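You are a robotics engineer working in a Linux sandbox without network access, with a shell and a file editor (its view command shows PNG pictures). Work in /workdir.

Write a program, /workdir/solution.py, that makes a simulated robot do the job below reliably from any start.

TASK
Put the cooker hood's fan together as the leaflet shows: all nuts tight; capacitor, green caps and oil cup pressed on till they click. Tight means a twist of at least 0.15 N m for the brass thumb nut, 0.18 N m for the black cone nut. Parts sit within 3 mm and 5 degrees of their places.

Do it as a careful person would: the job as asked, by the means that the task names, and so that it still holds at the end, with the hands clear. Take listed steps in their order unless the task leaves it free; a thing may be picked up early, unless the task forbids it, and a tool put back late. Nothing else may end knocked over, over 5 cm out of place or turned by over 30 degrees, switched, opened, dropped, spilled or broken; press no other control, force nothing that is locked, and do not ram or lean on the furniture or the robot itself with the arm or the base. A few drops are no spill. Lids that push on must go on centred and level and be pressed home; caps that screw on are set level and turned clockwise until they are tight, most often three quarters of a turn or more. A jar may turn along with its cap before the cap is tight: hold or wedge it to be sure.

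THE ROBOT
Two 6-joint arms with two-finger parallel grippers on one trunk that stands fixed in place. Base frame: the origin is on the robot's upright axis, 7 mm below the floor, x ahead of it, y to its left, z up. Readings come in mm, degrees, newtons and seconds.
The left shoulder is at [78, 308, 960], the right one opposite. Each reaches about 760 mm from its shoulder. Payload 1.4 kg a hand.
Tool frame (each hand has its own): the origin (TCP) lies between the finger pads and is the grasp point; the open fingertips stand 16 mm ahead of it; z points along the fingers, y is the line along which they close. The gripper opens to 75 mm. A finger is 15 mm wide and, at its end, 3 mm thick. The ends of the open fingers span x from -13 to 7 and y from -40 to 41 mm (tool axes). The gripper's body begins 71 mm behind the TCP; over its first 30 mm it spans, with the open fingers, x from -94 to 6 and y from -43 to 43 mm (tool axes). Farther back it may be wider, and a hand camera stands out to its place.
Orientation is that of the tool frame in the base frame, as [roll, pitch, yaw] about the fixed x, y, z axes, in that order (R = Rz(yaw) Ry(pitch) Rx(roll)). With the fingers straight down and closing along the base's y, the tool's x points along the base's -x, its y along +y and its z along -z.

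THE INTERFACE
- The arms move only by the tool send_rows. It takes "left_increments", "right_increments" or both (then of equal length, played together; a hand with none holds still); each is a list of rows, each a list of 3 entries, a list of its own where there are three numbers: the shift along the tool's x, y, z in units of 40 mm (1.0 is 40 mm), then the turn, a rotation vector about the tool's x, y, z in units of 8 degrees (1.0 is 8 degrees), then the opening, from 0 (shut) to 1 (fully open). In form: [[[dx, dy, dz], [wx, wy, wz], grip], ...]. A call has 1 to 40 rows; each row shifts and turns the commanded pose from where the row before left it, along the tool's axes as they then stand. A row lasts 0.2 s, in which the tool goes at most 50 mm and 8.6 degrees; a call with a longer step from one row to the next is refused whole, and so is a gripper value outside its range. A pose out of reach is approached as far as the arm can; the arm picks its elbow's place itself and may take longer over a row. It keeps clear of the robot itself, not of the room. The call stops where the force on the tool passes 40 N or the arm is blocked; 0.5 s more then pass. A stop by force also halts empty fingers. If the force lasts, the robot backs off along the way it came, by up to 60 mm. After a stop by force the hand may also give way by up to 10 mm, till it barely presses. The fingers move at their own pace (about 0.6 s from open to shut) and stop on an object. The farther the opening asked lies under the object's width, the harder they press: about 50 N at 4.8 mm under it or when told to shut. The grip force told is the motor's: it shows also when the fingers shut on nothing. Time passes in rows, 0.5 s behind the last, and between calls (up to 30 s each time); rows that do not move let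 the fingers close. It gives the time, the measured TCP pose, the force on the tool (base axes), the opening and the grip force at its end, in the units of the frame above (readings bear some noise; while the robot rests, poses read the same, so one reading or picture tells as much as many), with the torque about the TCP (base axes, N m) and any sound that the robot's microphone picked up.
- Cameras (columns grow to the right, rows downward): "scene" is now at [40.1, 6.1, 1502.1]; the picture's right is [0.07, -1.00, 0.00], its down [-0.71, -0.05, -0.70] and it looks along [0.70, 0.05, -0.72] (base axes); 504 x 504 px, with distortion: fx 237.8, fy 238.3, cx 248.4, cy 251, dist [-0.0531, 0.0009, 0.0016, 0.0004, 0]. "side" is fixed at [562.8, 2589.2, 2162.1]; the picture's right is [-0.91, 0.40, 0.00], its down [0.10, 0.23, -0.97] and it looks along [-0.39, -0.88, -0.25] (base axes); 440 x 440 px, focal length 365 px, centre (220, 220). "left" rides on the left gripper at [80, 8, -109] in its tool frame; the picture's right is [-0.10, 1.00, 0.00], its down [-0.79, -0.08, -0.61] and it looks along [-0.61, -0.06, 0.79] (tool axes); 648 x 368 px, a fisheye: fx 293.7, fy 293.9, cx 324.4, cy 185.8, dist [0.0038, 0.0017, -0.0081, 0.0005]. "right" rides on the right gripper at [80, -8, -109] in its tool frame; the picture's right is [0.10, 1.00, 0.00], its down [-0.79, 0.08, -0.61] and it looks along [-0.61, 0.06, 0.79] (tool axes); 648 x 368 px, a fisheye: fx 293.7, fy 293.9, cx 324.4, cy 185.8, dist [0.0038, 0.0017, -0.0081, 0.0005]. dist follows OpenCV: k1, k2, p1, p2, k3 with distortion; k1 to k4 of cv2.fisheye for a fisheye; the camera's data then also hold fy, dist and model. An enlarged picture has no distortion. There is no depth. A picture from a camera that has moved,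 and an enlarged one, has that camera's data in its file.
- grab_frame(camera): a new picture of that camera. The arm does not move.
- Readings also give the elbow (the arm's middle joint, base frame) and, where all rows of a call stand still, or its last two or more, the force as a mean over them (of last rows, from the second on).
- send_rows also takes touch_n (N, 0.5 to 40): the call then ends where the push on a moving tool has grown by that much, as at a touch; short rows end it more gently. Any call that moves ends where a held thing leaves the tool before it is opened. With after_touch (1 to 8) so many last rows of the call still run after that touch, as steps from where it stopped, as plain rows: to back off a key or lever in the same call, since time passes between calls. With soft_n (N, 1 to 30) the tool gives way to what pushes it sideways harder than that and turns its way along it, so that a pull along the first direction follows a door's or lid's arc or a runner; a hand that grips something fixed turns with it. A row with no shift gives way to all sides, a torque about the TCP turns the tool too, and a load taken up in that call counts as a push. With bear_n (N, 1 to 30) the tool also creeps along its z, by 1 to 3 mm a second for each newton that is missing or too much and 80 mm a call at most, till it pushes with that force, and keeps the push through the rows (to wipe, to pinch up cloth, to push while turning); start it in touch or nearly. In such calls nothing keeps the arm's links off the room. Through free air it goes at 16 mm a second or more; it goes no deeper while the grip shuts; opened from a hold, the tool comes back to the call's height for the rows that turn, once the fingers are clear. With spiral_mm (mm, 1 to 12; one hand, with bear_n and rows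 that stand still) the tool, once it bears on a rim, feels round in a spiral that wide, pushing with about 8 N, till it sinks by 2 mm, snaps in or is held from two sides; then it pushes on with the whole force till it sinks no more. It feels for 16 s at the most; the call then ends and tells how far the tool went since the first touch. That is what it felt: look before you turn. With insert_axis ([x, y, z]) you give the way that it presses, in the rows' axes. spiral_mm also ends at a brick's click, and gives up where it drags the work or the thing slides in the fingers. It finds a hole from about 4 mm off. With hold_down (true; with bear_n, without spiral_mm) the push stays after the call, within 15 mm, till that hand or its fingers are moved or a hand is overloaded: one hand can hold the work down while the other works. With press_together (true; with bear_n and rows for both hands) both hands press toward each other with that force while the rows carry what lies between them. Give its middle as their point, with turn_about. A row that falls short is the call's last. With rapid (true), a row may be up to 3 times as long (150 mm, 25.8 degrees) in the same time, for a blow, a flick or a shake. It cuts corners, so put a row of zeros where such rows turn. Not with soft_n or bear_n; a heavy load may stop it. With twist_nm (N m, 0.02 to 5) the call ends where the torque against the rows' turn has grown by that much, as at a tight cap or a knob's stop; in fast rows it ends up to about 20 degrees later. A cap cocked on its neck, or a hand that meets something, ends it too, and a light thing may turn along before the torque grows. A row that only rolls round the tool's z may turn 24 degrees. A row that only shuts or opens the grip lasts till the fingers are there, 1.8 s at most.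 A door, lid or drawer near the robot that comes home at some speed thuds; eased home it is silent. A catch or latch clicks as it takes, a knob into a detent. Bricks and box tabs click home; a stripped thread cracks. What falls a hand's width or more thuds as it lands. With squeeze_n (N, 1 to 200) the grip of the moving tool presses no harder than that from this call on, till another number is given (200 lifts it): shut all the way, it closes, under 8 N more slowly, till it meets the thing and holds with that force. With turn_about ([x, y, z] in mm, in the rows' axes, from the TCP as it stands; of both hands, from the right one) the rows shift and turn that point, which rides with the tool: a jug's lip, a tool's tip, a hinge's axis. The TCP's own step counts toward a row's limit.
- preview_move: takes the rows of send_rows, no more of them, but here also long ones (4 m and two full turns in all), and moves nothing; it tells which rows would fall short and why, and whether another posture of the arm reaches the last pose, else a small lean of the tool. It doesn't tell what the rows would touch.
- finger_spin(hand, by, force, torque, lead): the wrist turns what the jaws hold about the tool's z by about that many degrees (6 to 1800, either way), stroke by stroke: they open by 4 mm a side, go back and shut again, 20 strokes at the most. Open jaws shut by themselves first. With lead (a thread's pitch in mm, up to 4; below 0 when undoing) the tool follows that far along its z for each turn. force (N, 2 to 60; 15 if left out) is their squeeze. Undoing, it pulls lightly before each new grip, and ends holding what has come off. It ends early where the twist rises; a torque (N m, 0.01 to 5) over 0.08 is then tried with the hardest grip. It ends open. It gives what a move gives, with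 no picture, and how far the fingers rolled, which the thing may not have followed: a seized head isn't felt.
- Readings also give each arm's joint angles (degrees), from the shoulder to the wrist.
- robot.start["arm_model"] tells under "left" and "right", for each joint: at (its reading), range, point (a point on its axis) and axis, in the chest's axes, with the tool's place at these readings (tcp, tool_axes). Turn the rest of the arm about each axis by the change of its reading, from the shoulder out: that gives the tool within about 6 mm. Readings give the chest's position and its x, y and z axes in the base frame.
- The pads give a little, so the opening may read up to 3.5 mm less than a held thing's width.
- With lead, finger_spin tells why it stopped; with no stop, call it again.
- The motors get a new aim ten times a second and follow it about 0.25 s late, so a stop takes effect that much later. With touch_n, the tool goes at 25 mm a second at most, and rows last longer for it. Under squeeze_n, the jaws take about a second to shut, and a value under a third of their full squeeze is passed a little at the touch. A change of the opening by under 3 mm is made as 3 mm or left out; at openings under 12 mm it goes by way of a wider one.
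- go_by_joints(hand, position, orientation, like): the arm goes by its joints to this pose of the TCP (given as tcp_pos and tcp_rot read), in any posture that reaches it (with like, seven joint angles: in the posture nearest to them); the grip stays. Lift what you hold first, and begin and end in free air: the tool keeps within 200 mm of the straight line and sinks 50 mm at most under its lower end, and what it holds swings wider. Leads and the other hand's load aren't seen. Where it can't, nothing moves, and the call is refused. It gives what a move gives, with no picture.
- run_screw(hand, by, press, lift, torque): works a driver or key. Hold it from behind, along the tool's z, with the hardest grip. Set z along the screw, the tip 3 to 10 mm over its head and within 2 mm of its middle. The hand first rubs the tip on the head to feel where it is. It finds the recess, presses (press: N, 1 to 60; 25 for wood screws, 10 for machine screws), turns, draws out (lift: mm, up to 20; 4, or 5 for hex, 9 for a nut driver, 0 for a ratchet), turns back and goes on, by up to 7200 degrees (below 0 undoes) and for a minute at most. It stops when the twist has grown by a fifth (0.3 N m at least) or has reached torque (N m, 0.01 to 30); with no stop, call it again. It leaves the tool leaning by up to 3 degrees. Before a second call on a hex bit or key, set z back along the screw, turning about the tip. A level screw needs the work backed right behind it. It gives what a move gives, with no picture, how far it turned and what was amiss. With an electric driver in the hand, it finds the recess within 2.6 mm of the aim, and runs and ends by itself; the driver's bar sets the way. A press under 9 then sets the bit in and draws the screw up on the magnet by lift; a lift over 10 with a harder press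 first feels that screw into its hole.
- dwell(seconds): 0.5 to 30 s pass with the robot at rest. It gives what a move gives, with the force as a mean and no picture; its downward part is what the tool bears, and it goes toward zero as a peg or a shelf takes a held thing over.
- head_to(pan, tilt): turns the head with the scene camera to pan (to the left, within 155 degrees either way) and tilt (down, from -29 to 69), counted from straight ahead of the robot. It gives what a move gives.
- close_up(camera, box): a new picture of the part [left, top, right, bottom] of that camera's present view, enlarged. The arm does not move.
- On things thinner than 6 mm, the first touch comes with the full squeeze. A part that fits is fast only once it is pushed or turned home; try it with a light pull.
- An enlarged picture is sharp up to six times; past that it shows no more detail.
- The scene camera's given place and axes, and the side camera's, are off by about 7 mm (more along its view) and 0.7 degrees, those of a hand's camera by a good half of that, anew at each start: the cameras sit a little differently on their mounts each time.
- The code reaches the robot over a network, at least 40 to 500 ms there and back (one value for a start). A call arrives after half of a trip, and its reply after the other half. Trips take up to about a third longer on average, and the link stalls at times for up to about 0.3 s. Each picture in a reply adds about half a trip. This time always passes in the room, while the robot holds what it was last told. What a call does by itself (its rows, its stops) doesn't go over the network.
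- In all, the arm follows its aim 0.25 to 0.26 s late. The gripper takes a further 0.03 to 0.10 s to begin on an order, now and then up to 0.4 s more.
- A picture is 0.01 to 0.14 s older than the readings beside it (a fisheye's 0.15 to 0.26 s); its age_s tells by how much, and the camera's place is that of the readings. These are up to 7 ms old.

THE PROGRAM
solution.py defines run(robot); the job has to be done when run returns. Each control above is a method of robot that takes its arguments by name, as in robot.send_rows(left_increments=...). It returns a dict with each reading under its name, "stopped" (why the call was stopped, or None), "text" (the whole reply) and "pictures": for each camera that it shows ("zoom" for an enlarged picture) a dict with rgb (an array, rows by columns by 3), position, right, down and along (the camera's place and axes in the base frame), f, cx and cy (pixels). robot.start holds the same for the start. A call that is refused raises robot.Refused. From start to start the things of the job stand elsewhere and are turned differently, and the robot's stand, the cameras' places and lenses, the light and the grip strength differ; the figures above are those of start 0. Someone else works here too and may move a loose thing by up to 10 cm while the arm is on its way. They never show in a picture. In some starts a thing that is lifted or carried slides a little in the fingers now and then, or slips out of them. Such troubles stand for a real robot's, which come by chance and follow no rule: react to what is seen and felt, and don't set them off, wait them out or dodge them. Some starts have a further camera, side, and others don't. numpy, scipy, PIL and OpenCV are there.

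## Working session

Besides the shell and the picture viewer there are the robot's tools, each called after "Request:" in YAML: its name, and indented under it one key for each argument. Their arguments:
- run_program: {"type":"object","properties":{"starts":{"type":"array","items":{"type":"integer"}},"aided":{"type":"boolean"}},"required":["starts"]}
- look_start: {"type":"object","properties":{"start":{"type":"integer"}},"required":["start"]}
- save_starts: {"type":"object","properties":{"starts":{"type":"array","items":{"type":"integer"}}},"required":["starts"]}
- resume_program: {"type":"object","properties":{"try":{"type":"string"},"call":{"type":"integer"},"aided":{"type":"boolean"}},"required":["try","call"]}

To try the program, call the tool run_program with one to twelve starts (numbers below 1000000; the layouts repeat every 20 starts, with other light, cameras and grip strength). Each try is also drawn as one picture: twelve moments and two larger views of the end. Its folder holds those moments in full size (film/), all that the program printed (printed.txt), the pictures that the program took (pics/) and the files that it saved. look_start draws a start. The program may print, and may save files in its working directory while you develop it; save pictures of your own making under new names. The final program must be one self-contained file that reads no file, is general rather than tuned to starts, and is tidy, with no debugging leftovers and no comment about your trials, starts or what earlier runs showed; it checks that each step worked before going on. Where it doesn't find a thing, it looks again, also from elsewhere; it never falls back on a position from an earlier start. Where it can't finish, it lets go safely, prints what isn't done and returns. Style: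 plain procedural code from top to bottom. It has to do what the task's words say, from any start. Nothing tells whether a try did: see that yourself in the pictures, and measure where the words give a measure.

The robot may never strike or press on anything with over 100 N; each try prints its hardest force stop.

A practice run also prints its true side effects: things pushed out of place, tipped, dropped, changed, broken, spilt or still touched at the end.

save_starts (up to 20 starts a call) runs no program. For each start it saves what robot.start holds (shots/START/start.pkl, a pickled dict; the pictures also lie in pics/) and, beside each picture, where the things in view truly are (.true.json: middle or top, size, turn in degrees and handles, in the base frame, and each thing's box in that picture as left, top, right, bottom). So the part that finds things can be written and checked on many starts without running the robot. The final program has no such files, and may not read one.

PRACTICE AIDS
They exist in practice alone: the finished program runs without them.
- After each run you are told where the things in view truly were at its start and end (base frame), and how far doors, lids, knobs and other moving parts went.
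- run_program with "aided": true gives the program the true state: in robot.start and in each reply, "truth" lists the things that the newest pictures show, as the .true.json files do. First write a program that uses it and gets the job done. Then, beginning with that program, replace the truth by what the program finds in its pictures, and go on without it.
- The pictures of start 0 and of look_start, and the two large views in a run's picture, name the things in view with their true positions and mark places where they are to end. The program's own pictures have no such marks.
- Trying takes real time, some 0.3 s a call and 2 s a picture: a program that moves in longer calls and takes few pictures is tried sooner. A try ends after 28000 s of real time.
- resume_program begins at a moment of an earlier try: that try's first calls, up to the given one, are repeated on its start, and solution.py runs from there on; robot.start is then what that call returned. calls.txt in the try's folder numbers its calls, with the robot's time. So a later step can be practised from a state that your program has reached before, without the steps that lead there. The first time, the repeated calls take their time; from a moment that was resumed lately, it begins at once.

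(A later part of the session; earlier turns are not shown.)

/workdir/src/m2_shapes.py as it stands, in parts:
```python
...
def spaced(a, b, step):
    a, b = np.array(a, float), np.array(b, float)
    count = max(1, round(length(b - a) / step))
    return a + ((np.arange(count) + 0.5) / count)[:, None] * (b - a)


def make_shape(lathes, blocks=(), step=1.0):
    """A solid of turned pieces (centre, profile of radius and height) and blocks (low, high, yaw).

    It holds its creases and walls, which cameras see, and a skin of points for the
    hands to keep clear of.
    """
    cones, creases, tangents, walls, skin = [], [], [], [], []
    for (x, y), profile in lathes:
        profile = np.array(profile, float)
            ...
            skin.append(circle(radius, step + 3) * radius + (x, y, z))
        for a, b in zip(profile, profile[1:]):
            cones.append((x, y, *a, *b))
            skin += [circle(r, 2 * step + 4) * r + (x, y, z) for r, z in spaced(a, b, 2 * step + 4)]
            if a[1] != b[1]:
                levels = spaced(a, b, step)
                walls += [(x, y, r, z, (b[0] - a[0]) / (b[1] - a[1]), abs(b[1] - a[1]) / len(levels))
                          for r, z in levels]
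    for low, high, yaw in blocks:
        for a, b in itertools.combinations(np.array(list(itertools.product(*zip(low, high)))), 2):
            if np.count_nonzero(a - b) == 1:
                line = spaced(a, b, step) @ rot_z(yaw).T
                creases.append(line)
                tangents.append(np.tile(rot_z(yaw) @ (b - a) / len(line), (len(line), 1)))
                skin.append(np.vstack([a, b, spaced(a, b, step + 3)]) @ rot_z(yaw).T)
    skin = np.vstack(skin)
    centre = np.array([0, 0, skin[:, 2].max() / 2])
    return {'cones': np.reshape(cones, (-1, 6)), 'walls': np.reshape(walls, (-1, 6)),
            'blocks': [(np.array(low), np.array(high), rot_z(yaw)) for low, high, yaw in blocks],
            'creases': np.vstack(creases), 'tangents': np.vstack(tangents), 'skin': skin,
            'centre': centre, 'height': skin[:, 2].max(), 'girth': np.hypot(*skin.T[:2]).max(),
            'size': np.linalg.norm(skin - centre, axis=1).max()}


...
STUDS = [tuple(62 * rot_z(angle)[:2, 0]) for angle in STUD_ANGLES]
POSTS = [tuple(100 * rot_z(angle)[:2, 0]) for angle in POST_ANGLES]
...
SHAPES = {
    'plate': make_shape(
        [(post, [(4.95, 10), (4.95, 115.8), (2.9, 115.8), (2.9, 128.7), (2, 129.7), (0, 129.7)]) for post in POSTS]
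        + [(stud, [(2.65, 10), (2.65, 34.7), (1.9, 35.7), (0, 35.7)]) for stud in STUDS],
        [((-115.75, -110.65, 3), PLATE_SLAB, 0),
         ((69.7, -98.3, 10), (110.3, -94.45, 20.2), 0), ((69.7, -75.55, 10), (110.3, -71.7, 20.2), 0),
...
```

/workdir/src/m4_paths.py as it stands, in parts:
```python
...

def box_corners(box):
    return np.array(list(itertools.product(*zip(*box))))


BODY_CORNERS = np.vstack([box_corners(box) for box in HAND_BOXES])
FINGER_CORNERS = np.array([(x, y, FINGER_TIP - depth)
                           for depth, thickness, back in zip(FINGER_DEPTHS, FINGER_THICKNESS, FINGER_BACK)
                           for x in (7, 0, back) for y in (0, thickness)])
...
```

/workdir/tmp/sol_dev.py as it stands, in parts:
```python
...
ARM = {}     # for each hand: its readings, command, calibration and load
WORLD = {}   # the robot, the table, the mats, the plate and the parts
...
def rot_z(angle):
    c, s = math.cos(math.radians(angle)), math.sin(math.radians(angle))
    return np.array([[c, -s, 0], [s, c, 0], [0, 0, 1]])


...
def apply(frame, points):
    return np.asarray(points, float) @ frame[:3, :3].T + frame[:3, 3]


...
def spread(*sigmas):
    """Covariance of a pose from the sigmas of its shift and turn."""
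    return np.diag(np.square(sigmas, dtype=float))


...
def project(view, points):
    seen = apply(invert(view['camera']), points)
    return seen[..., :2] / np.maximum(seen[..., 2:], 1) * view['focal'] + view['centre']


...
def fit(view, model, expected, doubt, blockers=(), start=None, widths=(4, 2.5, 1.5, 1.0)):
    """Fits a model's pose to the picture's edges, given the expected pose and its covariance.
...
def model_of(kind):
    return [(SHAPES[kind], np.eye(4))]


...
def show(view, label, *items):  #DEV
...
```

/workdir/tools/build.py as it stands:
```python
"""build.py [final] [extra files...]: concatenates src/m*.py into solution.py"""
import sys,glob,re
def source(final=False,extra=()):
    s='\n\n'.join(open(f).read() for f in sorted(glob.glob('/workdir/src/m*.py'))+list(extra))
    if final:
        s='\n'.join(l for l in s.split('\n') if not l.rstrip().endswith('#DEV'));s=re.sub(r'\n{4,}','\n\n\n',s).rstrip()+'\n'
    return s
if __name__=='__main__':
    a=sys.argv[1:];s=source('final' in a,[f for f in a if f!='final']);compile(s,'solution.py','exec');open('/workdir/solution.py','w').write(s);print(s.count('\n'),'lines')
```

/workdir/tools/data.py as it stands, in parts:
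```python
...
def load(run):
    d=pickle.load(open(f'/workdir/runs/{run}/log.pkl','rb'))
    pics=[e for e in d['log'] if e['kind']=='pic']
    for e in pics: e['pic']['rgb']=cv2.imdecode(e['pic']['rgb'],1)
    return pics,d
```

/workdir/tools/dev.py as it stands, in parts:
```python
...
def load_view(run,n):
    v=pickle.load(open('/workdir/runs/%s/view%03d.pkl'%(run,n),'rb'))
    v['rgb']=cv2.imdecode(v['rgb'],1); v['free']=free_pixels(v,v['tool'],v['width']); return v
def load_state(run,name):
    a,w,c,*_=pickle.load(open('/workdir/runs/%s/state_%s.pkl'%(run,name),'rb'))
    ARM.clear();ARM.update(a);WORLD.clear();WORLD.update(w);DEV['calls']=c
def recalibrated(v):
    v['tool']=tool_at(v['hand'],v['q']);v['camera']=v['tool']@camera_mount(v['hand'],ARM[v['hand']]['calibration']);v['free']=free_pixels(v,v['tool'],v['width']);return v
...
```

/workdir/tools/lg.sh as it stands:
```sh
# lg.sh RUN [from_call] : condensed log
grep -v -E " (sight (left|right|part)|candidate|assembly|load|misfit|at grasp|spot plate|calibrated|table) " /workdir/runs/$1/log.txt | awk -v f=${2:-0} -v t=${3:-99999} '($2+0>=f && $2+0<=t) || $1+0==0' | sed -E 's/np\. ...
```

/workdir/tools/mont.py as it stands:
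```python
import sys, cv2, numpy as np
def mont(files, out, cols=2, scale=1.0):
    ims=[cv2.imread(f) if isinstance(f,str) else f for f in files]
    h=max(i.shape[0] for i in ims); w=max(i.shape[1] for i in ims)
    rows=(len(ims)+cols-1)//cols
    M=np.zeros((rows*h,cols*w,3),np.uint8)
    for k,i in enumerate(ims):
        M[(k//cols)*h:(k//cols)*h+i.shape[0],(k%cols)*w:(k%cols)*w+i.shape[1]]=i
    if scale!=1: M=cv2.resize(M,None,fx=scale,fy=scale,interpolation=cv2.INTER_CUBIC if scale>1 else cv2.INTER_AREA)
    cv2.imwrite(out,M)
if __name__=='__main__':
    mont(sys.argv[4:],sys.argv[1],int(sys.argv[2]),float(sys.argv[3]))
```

```bash
cd /workdir; for s in 9 6 3; do echo == $s; sh tools/lg.sh 026_start$s 100 | grep -E "LANDED|PICK|pulled|slide" | head -14 | cut -c5-100; done; echo; sh tools/lg.sh 026_start0 100 | grep -E "LANDED|PICK|pulled|SEAT|bear [123]|weight|REPLY|Error|Exception|LOST" | cut -c5-130
```

```text
== 9
 110 pulled [-90.84 -28.26 0.41 -0.03 0. 1.28]
 112 PICK right capacitor (90, -48, 0) [543.34 -230.49 750.99]
 132 PICK right capacitor (180, 12, 0) [478.15 -266.43 743.02]
 161 before slide [-1.63 -2.13 -1.42 0.07 -0.31 -0.07]
 163 LANDED capacitor 0 61 [-2.39 -0.5 -1.9 0.92 -0.11 0.06] [-1.6 -0.2 8.9]
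 174 before slide [-0.49 -2.01 -1.22 0.34 -0.02 -0.09]
 176 LANDED capacitor 1 65 [-1.67 -0.98 -2. 0.86 0.12 -0.01] [-1.4 0.2 7.9]
 193 before slide [-2.13 -0.26 -1.3 0.91 0.11 0.14]
 195 LANDED capacitor 2 71 [-2.44 -0.2 -1.98 1.36 0.3 0.16] [-0.6 1.3 8.6]
 211 before slide [-2.37 -2.77 -1.57 0.22 0.72 -0.07]
 213 LANDED capacitor 3 77 [-3.08 -2.9 -2.25 0.47 0.79 -0.02] [-0.1 0.9 9.2]
 223 before slide [0.57 0.39 2.1 0.76 0.36 0.21]
 225 LANDED capacitor 4 81 [-0.05 -0.47 1.77 1.02 0.25 -0.01] [0.2 0.5 7.6]
 234 PICK right capacitor (0, 12, 0) [466.31 -273.32 742.4 ]
== 6
 112 pulled [-101.59 -44.51 -0.88 -0.07 0.03 -1. ]
 122 pulled [1.55 3.22 0.03 0.05 -0.07 -0.27]
 132 pulled [-3.96 3.16 0.01 0.09 0.02 1.55]
 143 pulled [-3.18 3.42 0.08 -0.22 0.04 1.27]
 146 PICK right capacitor (270, 60, 0) [419.45 -262.63 751.94]
 167 PICK right capacitor (270, 12, 0) [461.92 -247.22 744.44]
 196 before slide [0.65 -1.15 2.37 0.37 -0.47 0.05]
 198 LANDED capacitor 0 67 [0.64 0.19 0.95 0.86 -0.89 -0.17] [-0.9 0.5 7.7]
 215 before slide [0.48 -1.68 2.08 0.21 -0.65 0.07]
 217 LANDED capacitor 1 72 [0.76 -0.06 1.02 0.77 -0.98 -0.05] [-1.3 0.1 8.6]
 230 before slide [-0.38 -0.31 2.11 0.54 -0.64 0.02]
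 232 LANDED capacitor 2 77 [-0.09 2.75 1.4 1.68 -0.92 -0.09] [0. -0.3 9. ]
 249 before slide [-0.19 -1.13 2.15 0.29 -0.81 0.07]
 251 LANDED capacitor 3 82 [0.36 -0.09 0.94 0.71 -1.21 0.04] [0.1 -1.3 10.2]
== 3
 110 pulled [-92.02 13.22 0.03 0.05 -0.13 0.52]
 124 pulled [-9.59 -10.42 1. -0.03 0.14 -4.61]
 128 PICK right capacitor (90, -48, 0) [513.12 -503.27 767.79]
 151 PICK right capacitor (0, 12, 0) [450.5 -400.96 759.64]
 182 before slide [-1.68 -0.96 -0.72 0.83 -0.11 -0.03]
 184 LANDED capacitor 0 63 [-1.97 1.04 -0.46 1.39 -0.07 0.09] [-0.4 0.3 7.1]
 198 before slide [-1.63 -1.72 -1.27 0.95 0. -0.46]
 200 LANDED capacitor 1 68 [-1.89 -0.68 -0.81 1.73 0.5 0.06] [-0.5 0.7 6.3]
 212 before slide [-2.06 -1.5 -1.82 0.64 0.26 -0.2 ]
 214 LANDED capacitor 2 73 [-2.71 0.2 -2.35 1.39 0.43 -0.12] [0.4 0.5 6.8]
 234 before slide [-3.28 -3.02 -1.96 0.58 0.41 -0.03]
 236 LANDED capacitor 3 80 [-3.5 -1.98 -2.41 1.05 0.55 0.09] [2.2 1.3 7.5]
 254 before slide [0.38 -0.37 1.89 1.03 0.21 -0. ]
 256 LANDED capacitor 4 86 [-0.08 1.9 2.01 0.99 0.17 -0.23] [1.1 0.3 6.1]

 110 pulled [-76.26 -28.12 -0.32 -0.05 -0.04 4.18]
 119 pulled [-8.21 -3.34 -0.34 -0.05 -0.01 0.08]
 121 PICK right capacitor (90, -42, 0) [741.63 -235.59 765.41]
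 145 PICK right capacitor (0, 12, 0) [479.34 -359.57 757.01]
 174 LANDED capacitor 0 64 [-1.49 -0.28 -1.51 1.75 0.09 -0.11] [-2. -1.7 8.1]
 189 LANDED capacitor 1 69 [-1.87 -1.45 -2.11 0.45 -0.48 0.01] [-1.7 -0.4 8.5]
 206 LANDED capacitor 2 74 [-1.78 -0.89 -2.05 0.66 -0.09 -0.21] [-1.8 0. 8.4]
 221 LANDED capacitor 3 79 [-1.86 -2.72 -2.04 0.36 -0.23 -0.19] [-2.3 -0.6 8.6]
 234 LANDED capacitor 4 83 [0.55 -1.08 3.14 0.78 -0.74 -0.33] [-0.7 -0.2 7.9]
 237 bear 14 [-0.4 -0.2 16.9] [1.31 -0.63 5.84 0.04 -0.13 -0.17] 17.1
 238 REPLY right ['heard: snap']
 238 bear 20 [1.8 -0.1 22. ] [2.35 -0.53 9.94 0.18 -0.41 -0.23] 17.1
 239 bear 26 [-0.5 0. 27.4] [6.26 1.86 15.09 0.7 -1.16 -0.25] 17.1
 240 bear 31 [-1.1 -0.4 34.7] [7.16 0.71 16.23 0.47 -1.34 -0.32] 17.2
 245 SEAT capacitor 85 0.86 [89.06 -85.31 10.53] 0.81
 248 PICK left rubber mount (0, 18, 0) [316.8 520.53 749.39]
 277 LANDED rubber mount 0 95 [1.81 -1.3 7.07 -0.94 0.59 0.01] [-2.4 0.9 1.5]
 284 SEAT rubber mount 97 0.92 [1.17 61.82 10.48] 0.34
 286 PICK left rubber mount (0, 6, 0) [351.82 225.21 748.52]
 306 LANDED rubber mount 0 106 [0.59 -0.49 3.71 -0.76 0.92 0. ] [-0.8 0.6 2.7]
 313 SEAT rubber mount 108 0.93 [-52.66 -30.57 10.95] 0.26
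 315 PICK left rubber mount (315, 12, 0) [405.64 348.74 758.38]
 349 LANDED rubber mount 0 119 [2.12 -1.96 2.32 0.15 0.79 0.01] [-2. 2.5 2.7]
 359 LANDED rubber mount 1 123 [2.56 -1.64 2.03 0.18 0.07 -0. ] [0.1 -0.2 3.5]
 367 LANDED rubber mount 2 127 [1.35 -0.37 3.16 0.78 0.34 -0.02] [0.5 -0.5 1.4]
 374 SEAT rubber mount 129 0.9 [53.65 -31.38 10.36] 0.29
 377 PICK right motor (15, 18, 0) [467.23 -176.73 757.97]
 387 weight 4.88 [0.02 -1.88 -0.12 -0.31 -0.08 0.01] [0. -0.28 -0.17 -0.1 0.01 -0. ]
 388 weight 6.32 [-0.03 -0.58 -0.02 -0.07 -0.05 0.01] [0. -0.28 -0.17 -0.1 0.01 -0. ]
 421 LANDED motor 0 142 [-5.74 -4.82 -0.75 0.82 -1.73 0.03] [-6.3 -5. -3.4]
 449 LANDED motor 1 149 [-2.16 -1.42 0.42 -0.03 -0.78 0.01] [0.9 1. -3.5]
 477 LANDED motor 2 156 [-5.97 -5.84 0.29 -1.1 -1.09 0.07] [-2.8 -1.3 -3. ]
 493 LANDED motor 3 162 [-0.6 -0.21 7.96 -1.64 -0.98 -0.12] [-3.4 -3.7 -4.3]
 498 SEAT motor 164 0.65 [0.18 -0.72 22.63] 0.89
 501 PICK left thumb nut (30, 24, 0) [366.68 486. 759.62]
 534 LANDED thumb nut 0 175 [0.22 -0.44 2.83 0. 0.83 0.01] [-1.1 0.9 1.4]
 539 SEAT thumb nut 177 0.58 [-0.6 61.28 33.66] 1.53
 541 PICK left thumb nut (120, 12, 0) [389.57 445.33 759.09]
 568 LANDED thumb nut 0 187 [0.25 -0.29 2.66 0.8 0.64 0.01] [-1.7 1.3 2.7]
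 573 SEAT thumb nut 189 0.6 [-53.45 -30.71 33.12] 2.58
 575 PICK left thumb nut (60, 18, 0) [452.67 565.52 750.18]
 607 LANDED thumb nut 0 199 [0.27 -0.69 2.26 0.84 1.06 -0. ] [-1.1 3.6 2.8]
 612 SEAT thumb nut 201 0.58 [52.86 -31.47 34.25] 1.37
 615 PICK right spacer (0, 24, 0) [430.33 -316.92 758.81]
 647 LANDED spacer 0 211 [0.41 0.9 5.93 -0.37 -1.41 0. ] [-2.2 -1.4 0.5]
 654 SEAT spacer 213 0.85 [0.84 -0.57 57.09] 0.31
 656 PICK right impeller (30, 30, 0) [628.7 -145.55 758.15]
 671 weight 1.61 [-0.04 -1.1 0.67 -0.83 -0.12 0.06] [0. -0.4 -0.23 -0.43 -0. -0.01]
 672 weight 1.98 [-0. -0.39 0.6 -0.31 -0.1 -0.06] [0. -0.4 -0.23 -0.43 -0. -0.01]
 698 LANDED impeller 0 226 [-0.21 -0.62 2.02 0.68 -0.8 -0.01] [-1. -0.8 -0.3]
 715 LANDED impeller 1 231 [-0.13 -0.69 4.01 0.78 -1.29 -0.01] [-1.5 -0.3 0.1]
 722 SEAT impeller 233 0.77 [-0.39 0.18 68.42] 0.22
 724 PICK right cone nut (180, 24, 0) [431.16 -419.96 755.17]
 728 PICK right cone nut (180, 24, 0) [431.62 -420.76 756.21]
 732 PICK right cone nut (195, 24, 0) [432.87 -421.89 753.51]
 736 PICK right cone nut (180, 24, 0) [431.9 -421.08 754.07]
 740 PICK right cone nut (180, 24, 0) [433.46 -421.62 752.64]
 752 PICK right cone nut (180, 24, 0) [433.35 -422.1 753.36]
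 756 PICK right cone nut (180, 24, 0) [432.4 -422.65 754.03]
 760 PICK right cone nut (180, 24, 0) [433.28 -422.87 753.07]
 780 PICK right cone nut (195, 24, 0) [431.46 -421.73 756.23]
se RuntimeError('a %s could not be put on' % kind)
imeError: a cone nut could not be put on
```

```bash
cd /workdir; awk '$2>=146 && $2<=163' runs/026_start9/log.txt | sed -E 's/ +/ /g' | cut -c1-100; cd runs; python3 ../tools/mont.py /tmp/a.jpg 3 0.8 026_start9/v060.jpg 026_start9/v061.jpg 026_start9/v081.jpg 026_start6/v066.jpg 026_start6/v067.jpg 026_start0/v085.jpg
```

```text
 281 146 assembly 56 0.6 [ 0.39 -0.32 -0.43 0.25 0.09 -0.08]
 281 147 assembly 57 0.54 [ 0.39 0.8 -0.78 0.25 -0.11 0.01]
 281 147 load 57 0.93 [-0.15 -0.04 0.13 0.01 -0.03 0.05]
 284 149 assembly 58 0.57 [-0.98 1.48 -0.24 0.23 0.13 0.1 ]
 284 149 load 58 0.93 [ 0.06 0.04 -0.15 -0.06 0.14 0.1 ]
 290 155 assembly 59 0.57 [ 0.22 0.28 -0.05 0.16 0.04 -0.05]
 290 155 load 59 0.93 [-0.11 -0.05 0.12 0.05 -0.11 0.06]
 290 155 lined up 0 0.93 [-2.84 -1.67 -3.42 -0.28 0.1 0.14]
 295 160 assembly 60 0.55 [ 0.31 -0.26 -0.13 0.13 0.03 -0.07]
 295 160 load 60 0.93 [ 0.01 -0.01 0.01 0.01 0.06 0. ]
 295 160 lined up 1 0.42 [-2.97 -2.85 -3.79 -0.4 0.09 0.06]
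 297 161 before slide [-1.63 -2.13 -1.42 0.07 -0.31 -0.07]
 302 163 assembly 61 0.58 [-0.75 -1.02 -0.58 0.31 0.07 -0.06]
 302 163 load 61 0.91 [ 0.02 -0.03 -0.03 0.13 0.03 -0.01]
 302 163 LANDED capacitor 0 61 [-2.39 -0.5 -1.9 0.92 -0.11 0.06] [-1.6 -0.2 8.9]
```

View /tmp/a.jpg

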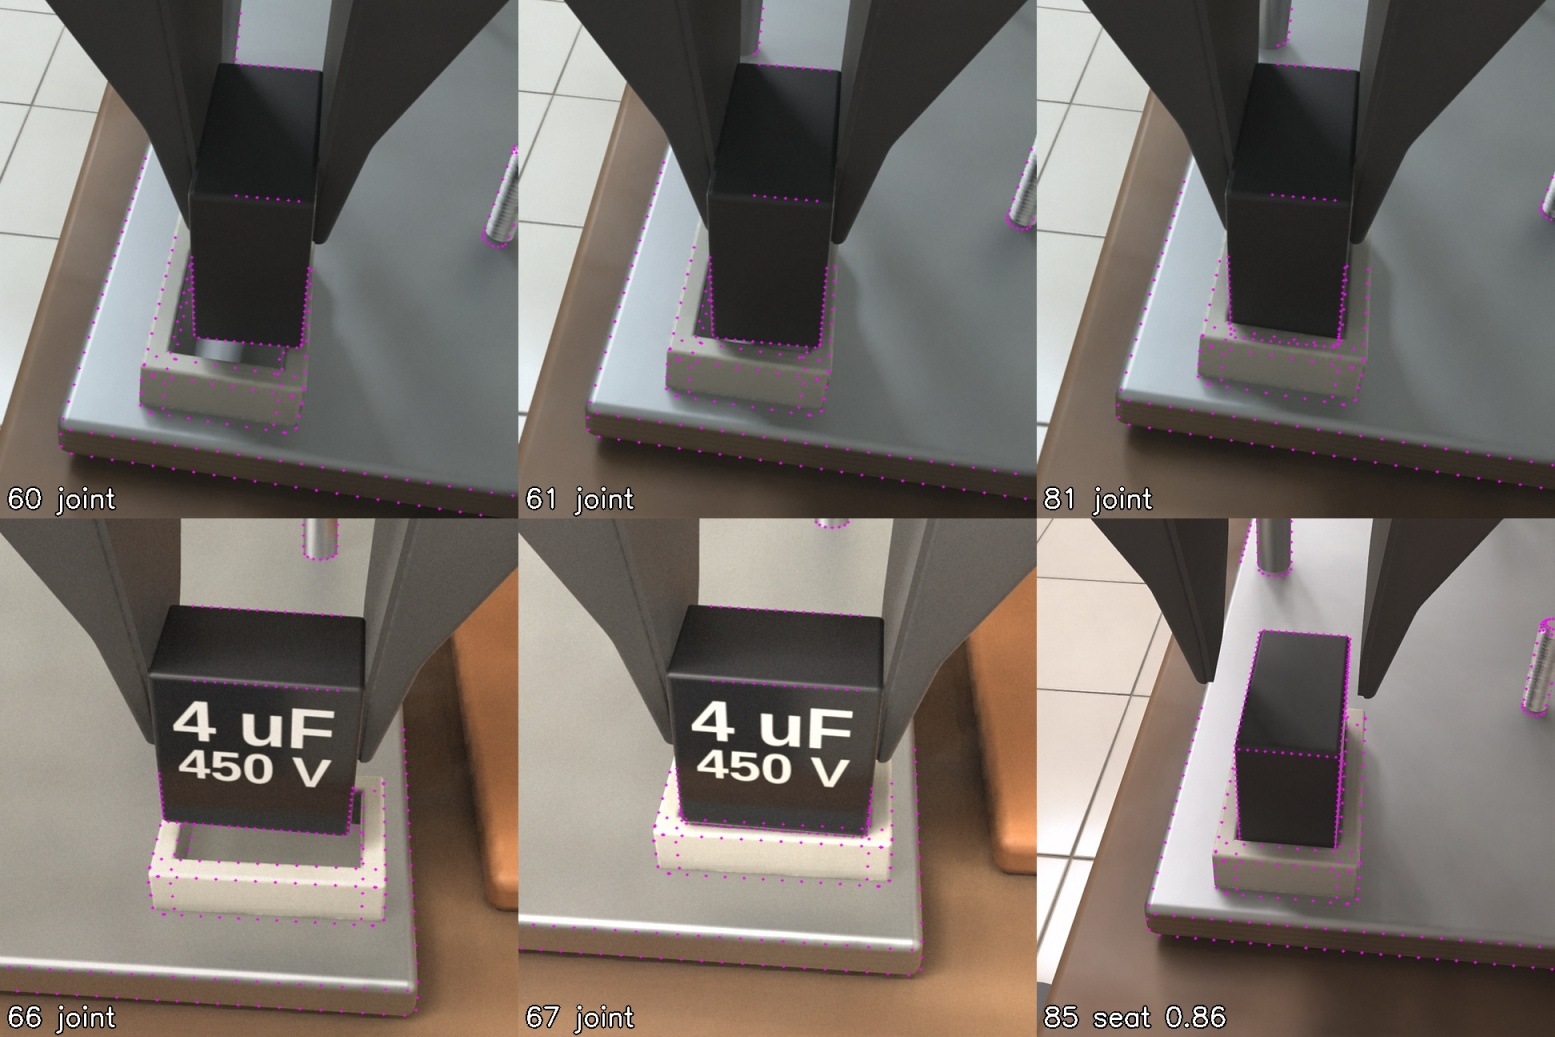

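```bash
cd /workdir/tools; cat > u13.py <<'EOF'
from dev import *
ims=[]
for run,n,box in (('026_start6',57,(150,300,520,648)),('026_start9',57,(60,300,430,648)),('026_start0',85,(130,130,500,478))):
    v=load_view(run,n);im=v['rgb'][::-1,::-1,::-1];x0,y0,x1,y1=box
    im=cv2.resize(im[y0:y1,x0:x1],None,fx=1.4,fy=1.4,interpolation=cv2.INTER_CUBIC);ims.append((255*(im/255.)**.7).astype(np.uint8))
cv2.imwrite('/tmp/a.jpg',np.hstack(ims))
EOF
grep -E "assembly" ../runs/026_start6/log.txt | sed -n 5,8p; sed -i "s/'026_start6',57/'026_start6',63/" u13.py; python3 u13.py
```

```text
 329  180 assembly 62 0.67 [ 4.29  0.68  0.72 -0.12 -0.3  -0.3 ]
 329  181 assembly 63 0.58 [-1.66 -2.09  0.21  0.17  0.04 -0.15]
 331  183 assembly 64 0.62 [-1.3  -0.13  0.14 -0.01  0.15  0.18]
 337  189 assembly 65 0.63 [-0.49  0.28 -0.05  0.01  0.05  0.08]Traceback (most recent call last):
  File "/workdir/tools/u13.py", line 4, in <module>
    v=load_view(run,n);im=v['rgb'][::-1,::-1,::-1];x0,y0,x1,y1=box
  File "/workdir/tools/dev.py", line 11, in load_view
    v['rgb']=cv2.imdecode(v['rgb'],1); v['free']=free_pixels(v,v['tool'],v['width']); return v
                                                 ~~~~~~~~~~~^^^^^^^^^^^^^^^^^^^^^^^^
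  File "/workdir/tmp/sol_dev.py", line 713, in free_pixels
    border = int(view['focal'] * (0.012 if WORLD['mats'] else 0.04))
                                           ~~~~~^^^^^^^^
KeyError: 'mats'
```

View /tmp/a.jpg

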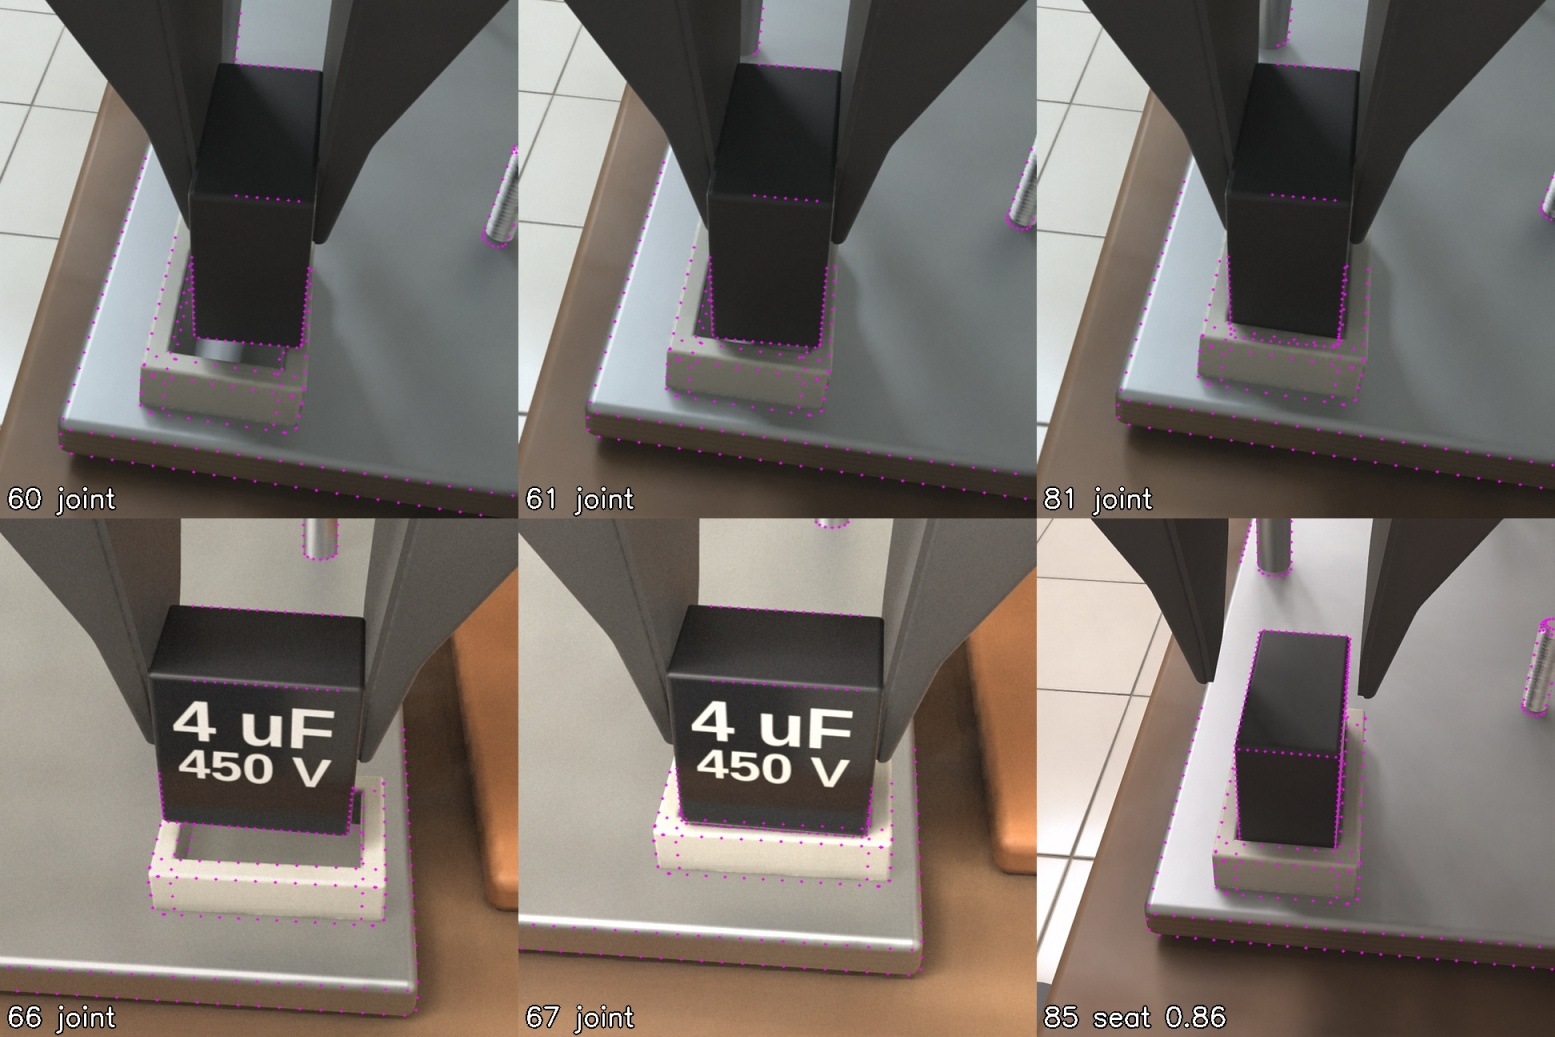

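```bash
cd /workdir; python3 - <<'EOF'
p='src/m2_shapes.py';s=open(p).read()
a=s.index("    for low, high, yaw in blocks:");b=s.index("    skin = np.vstack(skin)")
s=s[:a]+'''    blocks = [(np.array(low), np.array(high), rot_z(yaw)) for low, high, yaw in blocks]
    for low, high, turn in blocks:
        for a, b in itertools.combinations(box_corners((low, high)), 2):
            if np.count_nonzero(a - b) == 1:
                line = spaced(a, b, step) @ turn.T
                beside = line[:, None] + box_corners(0.05 * np.outer((-1, 1), a == b)) @ turn.T
                filled = np.any([((lo < beside @ r) & (beside @ r < hi)).all(axis=2) for lo, hi, r in blocks], axis=0)
                creases.append(line[filled.sum(axis=1) % 4 > 0])
                tangents.append(np.tile(turn @ (b - a) / len(line), (len(creases[-1]), 1)))
                skin.append(np.vstack([a, b, spaced(a, b, step + 3)]) @ turn.T)
'''+s[b:]
s=s.replace("""            'blocks': [(np.array(low), np.array(high), rot_z(yaw)) for low, high, yaw in blocks],
""","").replace("'walls': np.reshape(walls, (-1, 6)),","'walls': np.reshape(walls, (-1, 6)), 'blocks': blocks,")
s=s.replace("def make_shape(","""def box_corners(box):
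    return np.array(list(itertools.product(*zip(*box))))


def make_shape(""")
open(p,'w').write(s)
p='src/m4_paths.py';s=open(p).read()
s=s.replace("""

def box_corners(box):
    return np.array(list(itertools.product(*zip(*box))))


""","")
open(p,'w').write(s)
EOF
cd tools; cat > u13.py <<'EOF'
from dev import *
def plate(p):
    sx,sy,top,bot,cx,cy,ox,oy,ix,iy,h,foot=p
    return make_shape([(post, [(4.95, 10), (4.95, 115.8), (2.9, 115.8), (2.9, 128.7), (2, 129.7), (0, 129.7)]) for post in POSTS]
        + [(stud, [(2.65, 10), (2.65, 34.7), (1.9, 35.7), (0, 35.7)]) for stud in STUDS],
        [((-sx,-sy,bot),(sx,sy,top),0),((cx-ox,cy-oy,foot),(cx+ox,cy-iy,h),0),((cx-ox,cy+iy,foot),(cx+ox,cy+oy,h),0),((cx-ox,cy-iy,foot),(cx-ix,cy+iy,h),0),((cx+ix,cy-iy,foot),(cx+ox,cy+iy,h),0)],2)
p=np.array([115.75,110.65,10,3,90,-85,20.3,13.3,16.45,9.45,20.2,10.3])
data=[]
for s in (9,6,3,0):
    run='026_start%d'%s
    st=sorted(int(f.split('held')[1][:-4]) for f in glob.glob('/workdir/runs/%s/state_held*'%run))[0]
    load_state(run,'held%d'%st);n0=pickle.load(open('/workdir/runs/%s/state_held%d.pkl'%(run,st),'rb'))[3];hold=ARM['right']['hold'];f=WORLD['plate']['pose']
    for n in range(n0+1,n0+5):
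        v=load_view(run,n);bl=[(SHAPES['capacitor'],v['tool']@hold)]
        r=fit(v,[(plate(p),np.eye(4))],f,spread(2,2,1,.3,.3,.5),bl);f=r['pose'] if n==n0+1 else f;data.append((v,r['pose'],bl,n>n0+1))
    load_state(run,'stock')
    for n in (45,5,8,16,19):
        v=load_view(run,n);v=recalibrated(v);r=fit(v,[(plate(p),np.eye(4))],WORLD['plate']['pose'],spread(2,2,1,.3,.3,.5));data.append((v,r['pose'],[],False))
def total(p):
    m=[(plate(p),np.eye(4))];return sum(fit(v,m,f,spread(1,1,1,.3,.3,.3),bl,f,(2,1))['support'] for v,f,bl,_ in data)
best=total(p);print(best)
for step in (.5,.25,.12):
    for i in range(len(p)):
        for sg in (1,-1):
            moved=False
            while True:
                q=p.copy();q[i]+=sg*step;t=total(q)
                if t<=best:break
                p,best,moved=q,t,True
            if moved:break
    print(p,best,flush=True)
m=[(plate(p),np.eye(4))]
ims=[]
for v,f,bl,c in data:
    r=fit(v,m,f,spread(1,1,1,.3,.3,.3),bl,f,(3,2,1));print(round(r['score'],2),end=' ')
    if c:ims.append(show(v,'',(m,r['pose'],bl))[250:,:520])
cv2.imwrite('/tmp/a.jpg',np.hstack([ims[0],ims[3],ims[9]]))
EOF
time python3 u13.py
```

```text
54445.18497893983
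[115.75 110.65   9.5    3.    89.5  -85.    20.3   13.3   16.45   9.45  20.7   11.3 ] 58184.61401459685
[115.5  110.4    9.5    3.    89.5  -85.    20.3   13.55  16.45   9.45  20.7   11.3 ] 59060.16682430987
[115.5  110.64   9.5    2.88  89.5  -85.    20.3   13.55  16.33   9.45  20.7   11.3 ] 59479.16335684104
0.62 0.79 0.81 0.79 0.77 0.65 0.79 0.81 0.79 0.67 0.69 0.69 0.72 0.75 0.75 0.81 0.71 0.75 0.69 0.82 0.83 0.82 0.74 0.78 0.77 0.79 0.76 0.71 0.78 0.84 0.79 0.76 0.78 0.81 0.81 0.8 
real	0m36.432s
user	0m35.991s
sys	0m0.398s
```

```bash
cd /workdir/tools; python3 - <<'EOF'
import json,glob
S={}
for s in (9,6,1):
  for f in glob.glob('/workdir/shots/%d/pics/*.true.json'%s):
    for t in json.load(open(f))['things']:
        if t['tilt']<1:S.setdefault(t['name'],set()).add((tuple(t['size']),round(t['foot_top_z'][1]-t['foot_top_z'][0],1)))
for k,v in S.items():print(k,v)
EOF
python3 - <<'EOF'
s=open('u13.py').read()
s=s.replace("ix,iy,h,foot=p","ix,iy,h,foot,base,st,sh,pt=p").replace("[(4.95, 10), (4.95, 115.8), (2.9, 115.8), (2.9, 128.7), (2, 129.7), (0, 129.7)]","[(4.95, base), (4.95, sh), (2.9, sh), (2.9, pt-1), (2, pt), (0, pt)]").replace("[(2.65, 10), (2.65, 34.7), (1.9, 35.7), (0, 35.7)]","[(2.65, base), (2.65, st-1), (1.9, st), (0, st)]")
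s=s.replace("p=np.array([115.75,110.65,10,3,90,-85,20.3,13.3,16.45,9.45,20.2,10.3])","p=np.array([114.6,109.6,11.4,2.5,90,-85,20.3,13.3,16.5,9.5,21.8,12.2,12,36,116,130])")
s=s.replace("for i in range(len(p)):","for i in range(len(p)-1):")
open('u13.py','w').write(s)
EOF
python3 u13.py
```

```text
fan back plate {((232.0, 222.0, 130.0), 130.0)}
fan motor {((129.0, 115.0, 73.0), 73.0)}
rubber mount {((20.0, 20.0, 12.0), 12.0)}
white shaft spacer {((18.0, 18.0, 12.0), 12.0)}
fan impeller {((128.0, 128.0, 42.0), 42.0)}
fan housing {((209.0, 219.0, 122.0), 122.0)}
grease guard {((110.0, 110.0, 42.0), 42.0)}
brass thumb nut {((23.0, 23.0, 18.0), 18.0)}
black cone nut {((28.0, 28.0, 30.0), 30.0)}
green push cap {((16.0, 16.0, 18.0), 18.0)}
51198.038762346514
[115.1 109.6  11.9   3.   90.  -85.   20.3  13.3  16.5   9.5  21.8  12.2  12.   35.5 116.5 130. ] 52673.80041221036
[115.1  109.85  12.15   2.75  90.   -85.    20.3   13.3   16.5    9.25  21.55  12.2   12.    35.5  116.25 130.  ] 53744.901947079765
[115.1  109.97  12.03   2.75  90.   -85.    20.3   13.3   16.5    9.25  21.43  12.2   11.88  35.5  116.37 130.  ] 54103.09540325172
0.62 0.67 0.7 0.7 0.72 0.65 0.8 0.71 0.79 0.68 0.75 0.72 0.72 0.7 0.68 0.81 0.65 0.75 0.68 0.71 0.73 0.7 0.66 0.79 0.72 0.74 0.75 0.68 0.67 0.72 0.69 0.7 0.72 0.8 0.79 0.77 
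```

```bash
cd /workdir/tools; cat > u14.py <<'EOF'
from dev import *
for s in (9,6,3,0):
    run='026_start%d'%s;load_state(run,'stock');V=[]
    for n in range(2,23):
        v=recalibrated(load_view(run,n));r=fit(v,model_of('plate'),WORLD['plate']['pose'],spread(2,2,1,.3,.3,.5));V.append((v,r['pose']))
    for name,(x0,x1,y0,y1),zs in (('text',(-35,35,82,106),np.arange(8,14,.25)),('table',(122,150,-90,90),np.arange(-4,4,.25)),('table',(-150,-122,-90,90),np.arange(-4,4,.25))):
        x,y=np.meshgrid(np.arange(x0,x1,.4),np.arange(y0,y1,.4));sc=[]
        for z in zs:
            P=[]
            for v,f in V:
                im=cv2.remap(v['rgb'].mean(2).astype(np.float32),project(v,apply(f,np.dstack([x,y,x*0+z]))).astype(np.float32),None,cv2.INTER_LINEAR)
                im=cv2.GaussianBlur(im,(0,0),1)-cv2.GaussianBlur(im,(0,0),4);P.append(np.tanh(im/np.percentile(abs(im),80)))
            sc.append(np.mean(P,0).var())
        print(s,name,zs[np.argmax(sc)],round(max(sc),2),round(min(sc),2),end=' | ')
    print()
EOF
python3 u14.py; cd ../runs/026_start0; python3 - <<'EOF'
import pickle,cv2,numpy as np
ims=[]
for n in (97,177,213):
    v=pickle.load(open('view%03d.pkl'%n,'rb'));ims.append(cv2.imdecode(v['rgb'],1)[::-1,::-1,::-1][60:560,74:574])
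cv2.imwrite('/tmp/c.jpg',np.hstack(ims))
EOF
```

```text
9 text 13.75 0.03 0.01 | 9 table -1.0 0.06 0.04 | 9 table 3.75 0.05 0.02 | 
6 text 13.75 0.03 0.01 | 6 table 3.75 0.04 0.01 | 6 table 3.75 0.04 0.02 | 
3 text 13.75 0.02 0.01 | 3 table -1.0 0.04 0.02 | 3 table 3.75 0.04 0.02 | 
0 text 13.75 0.03 0.02 | 0 table -0.75 0.07 0.05 | 0 table 1.5 0.06 0.04 | 
```

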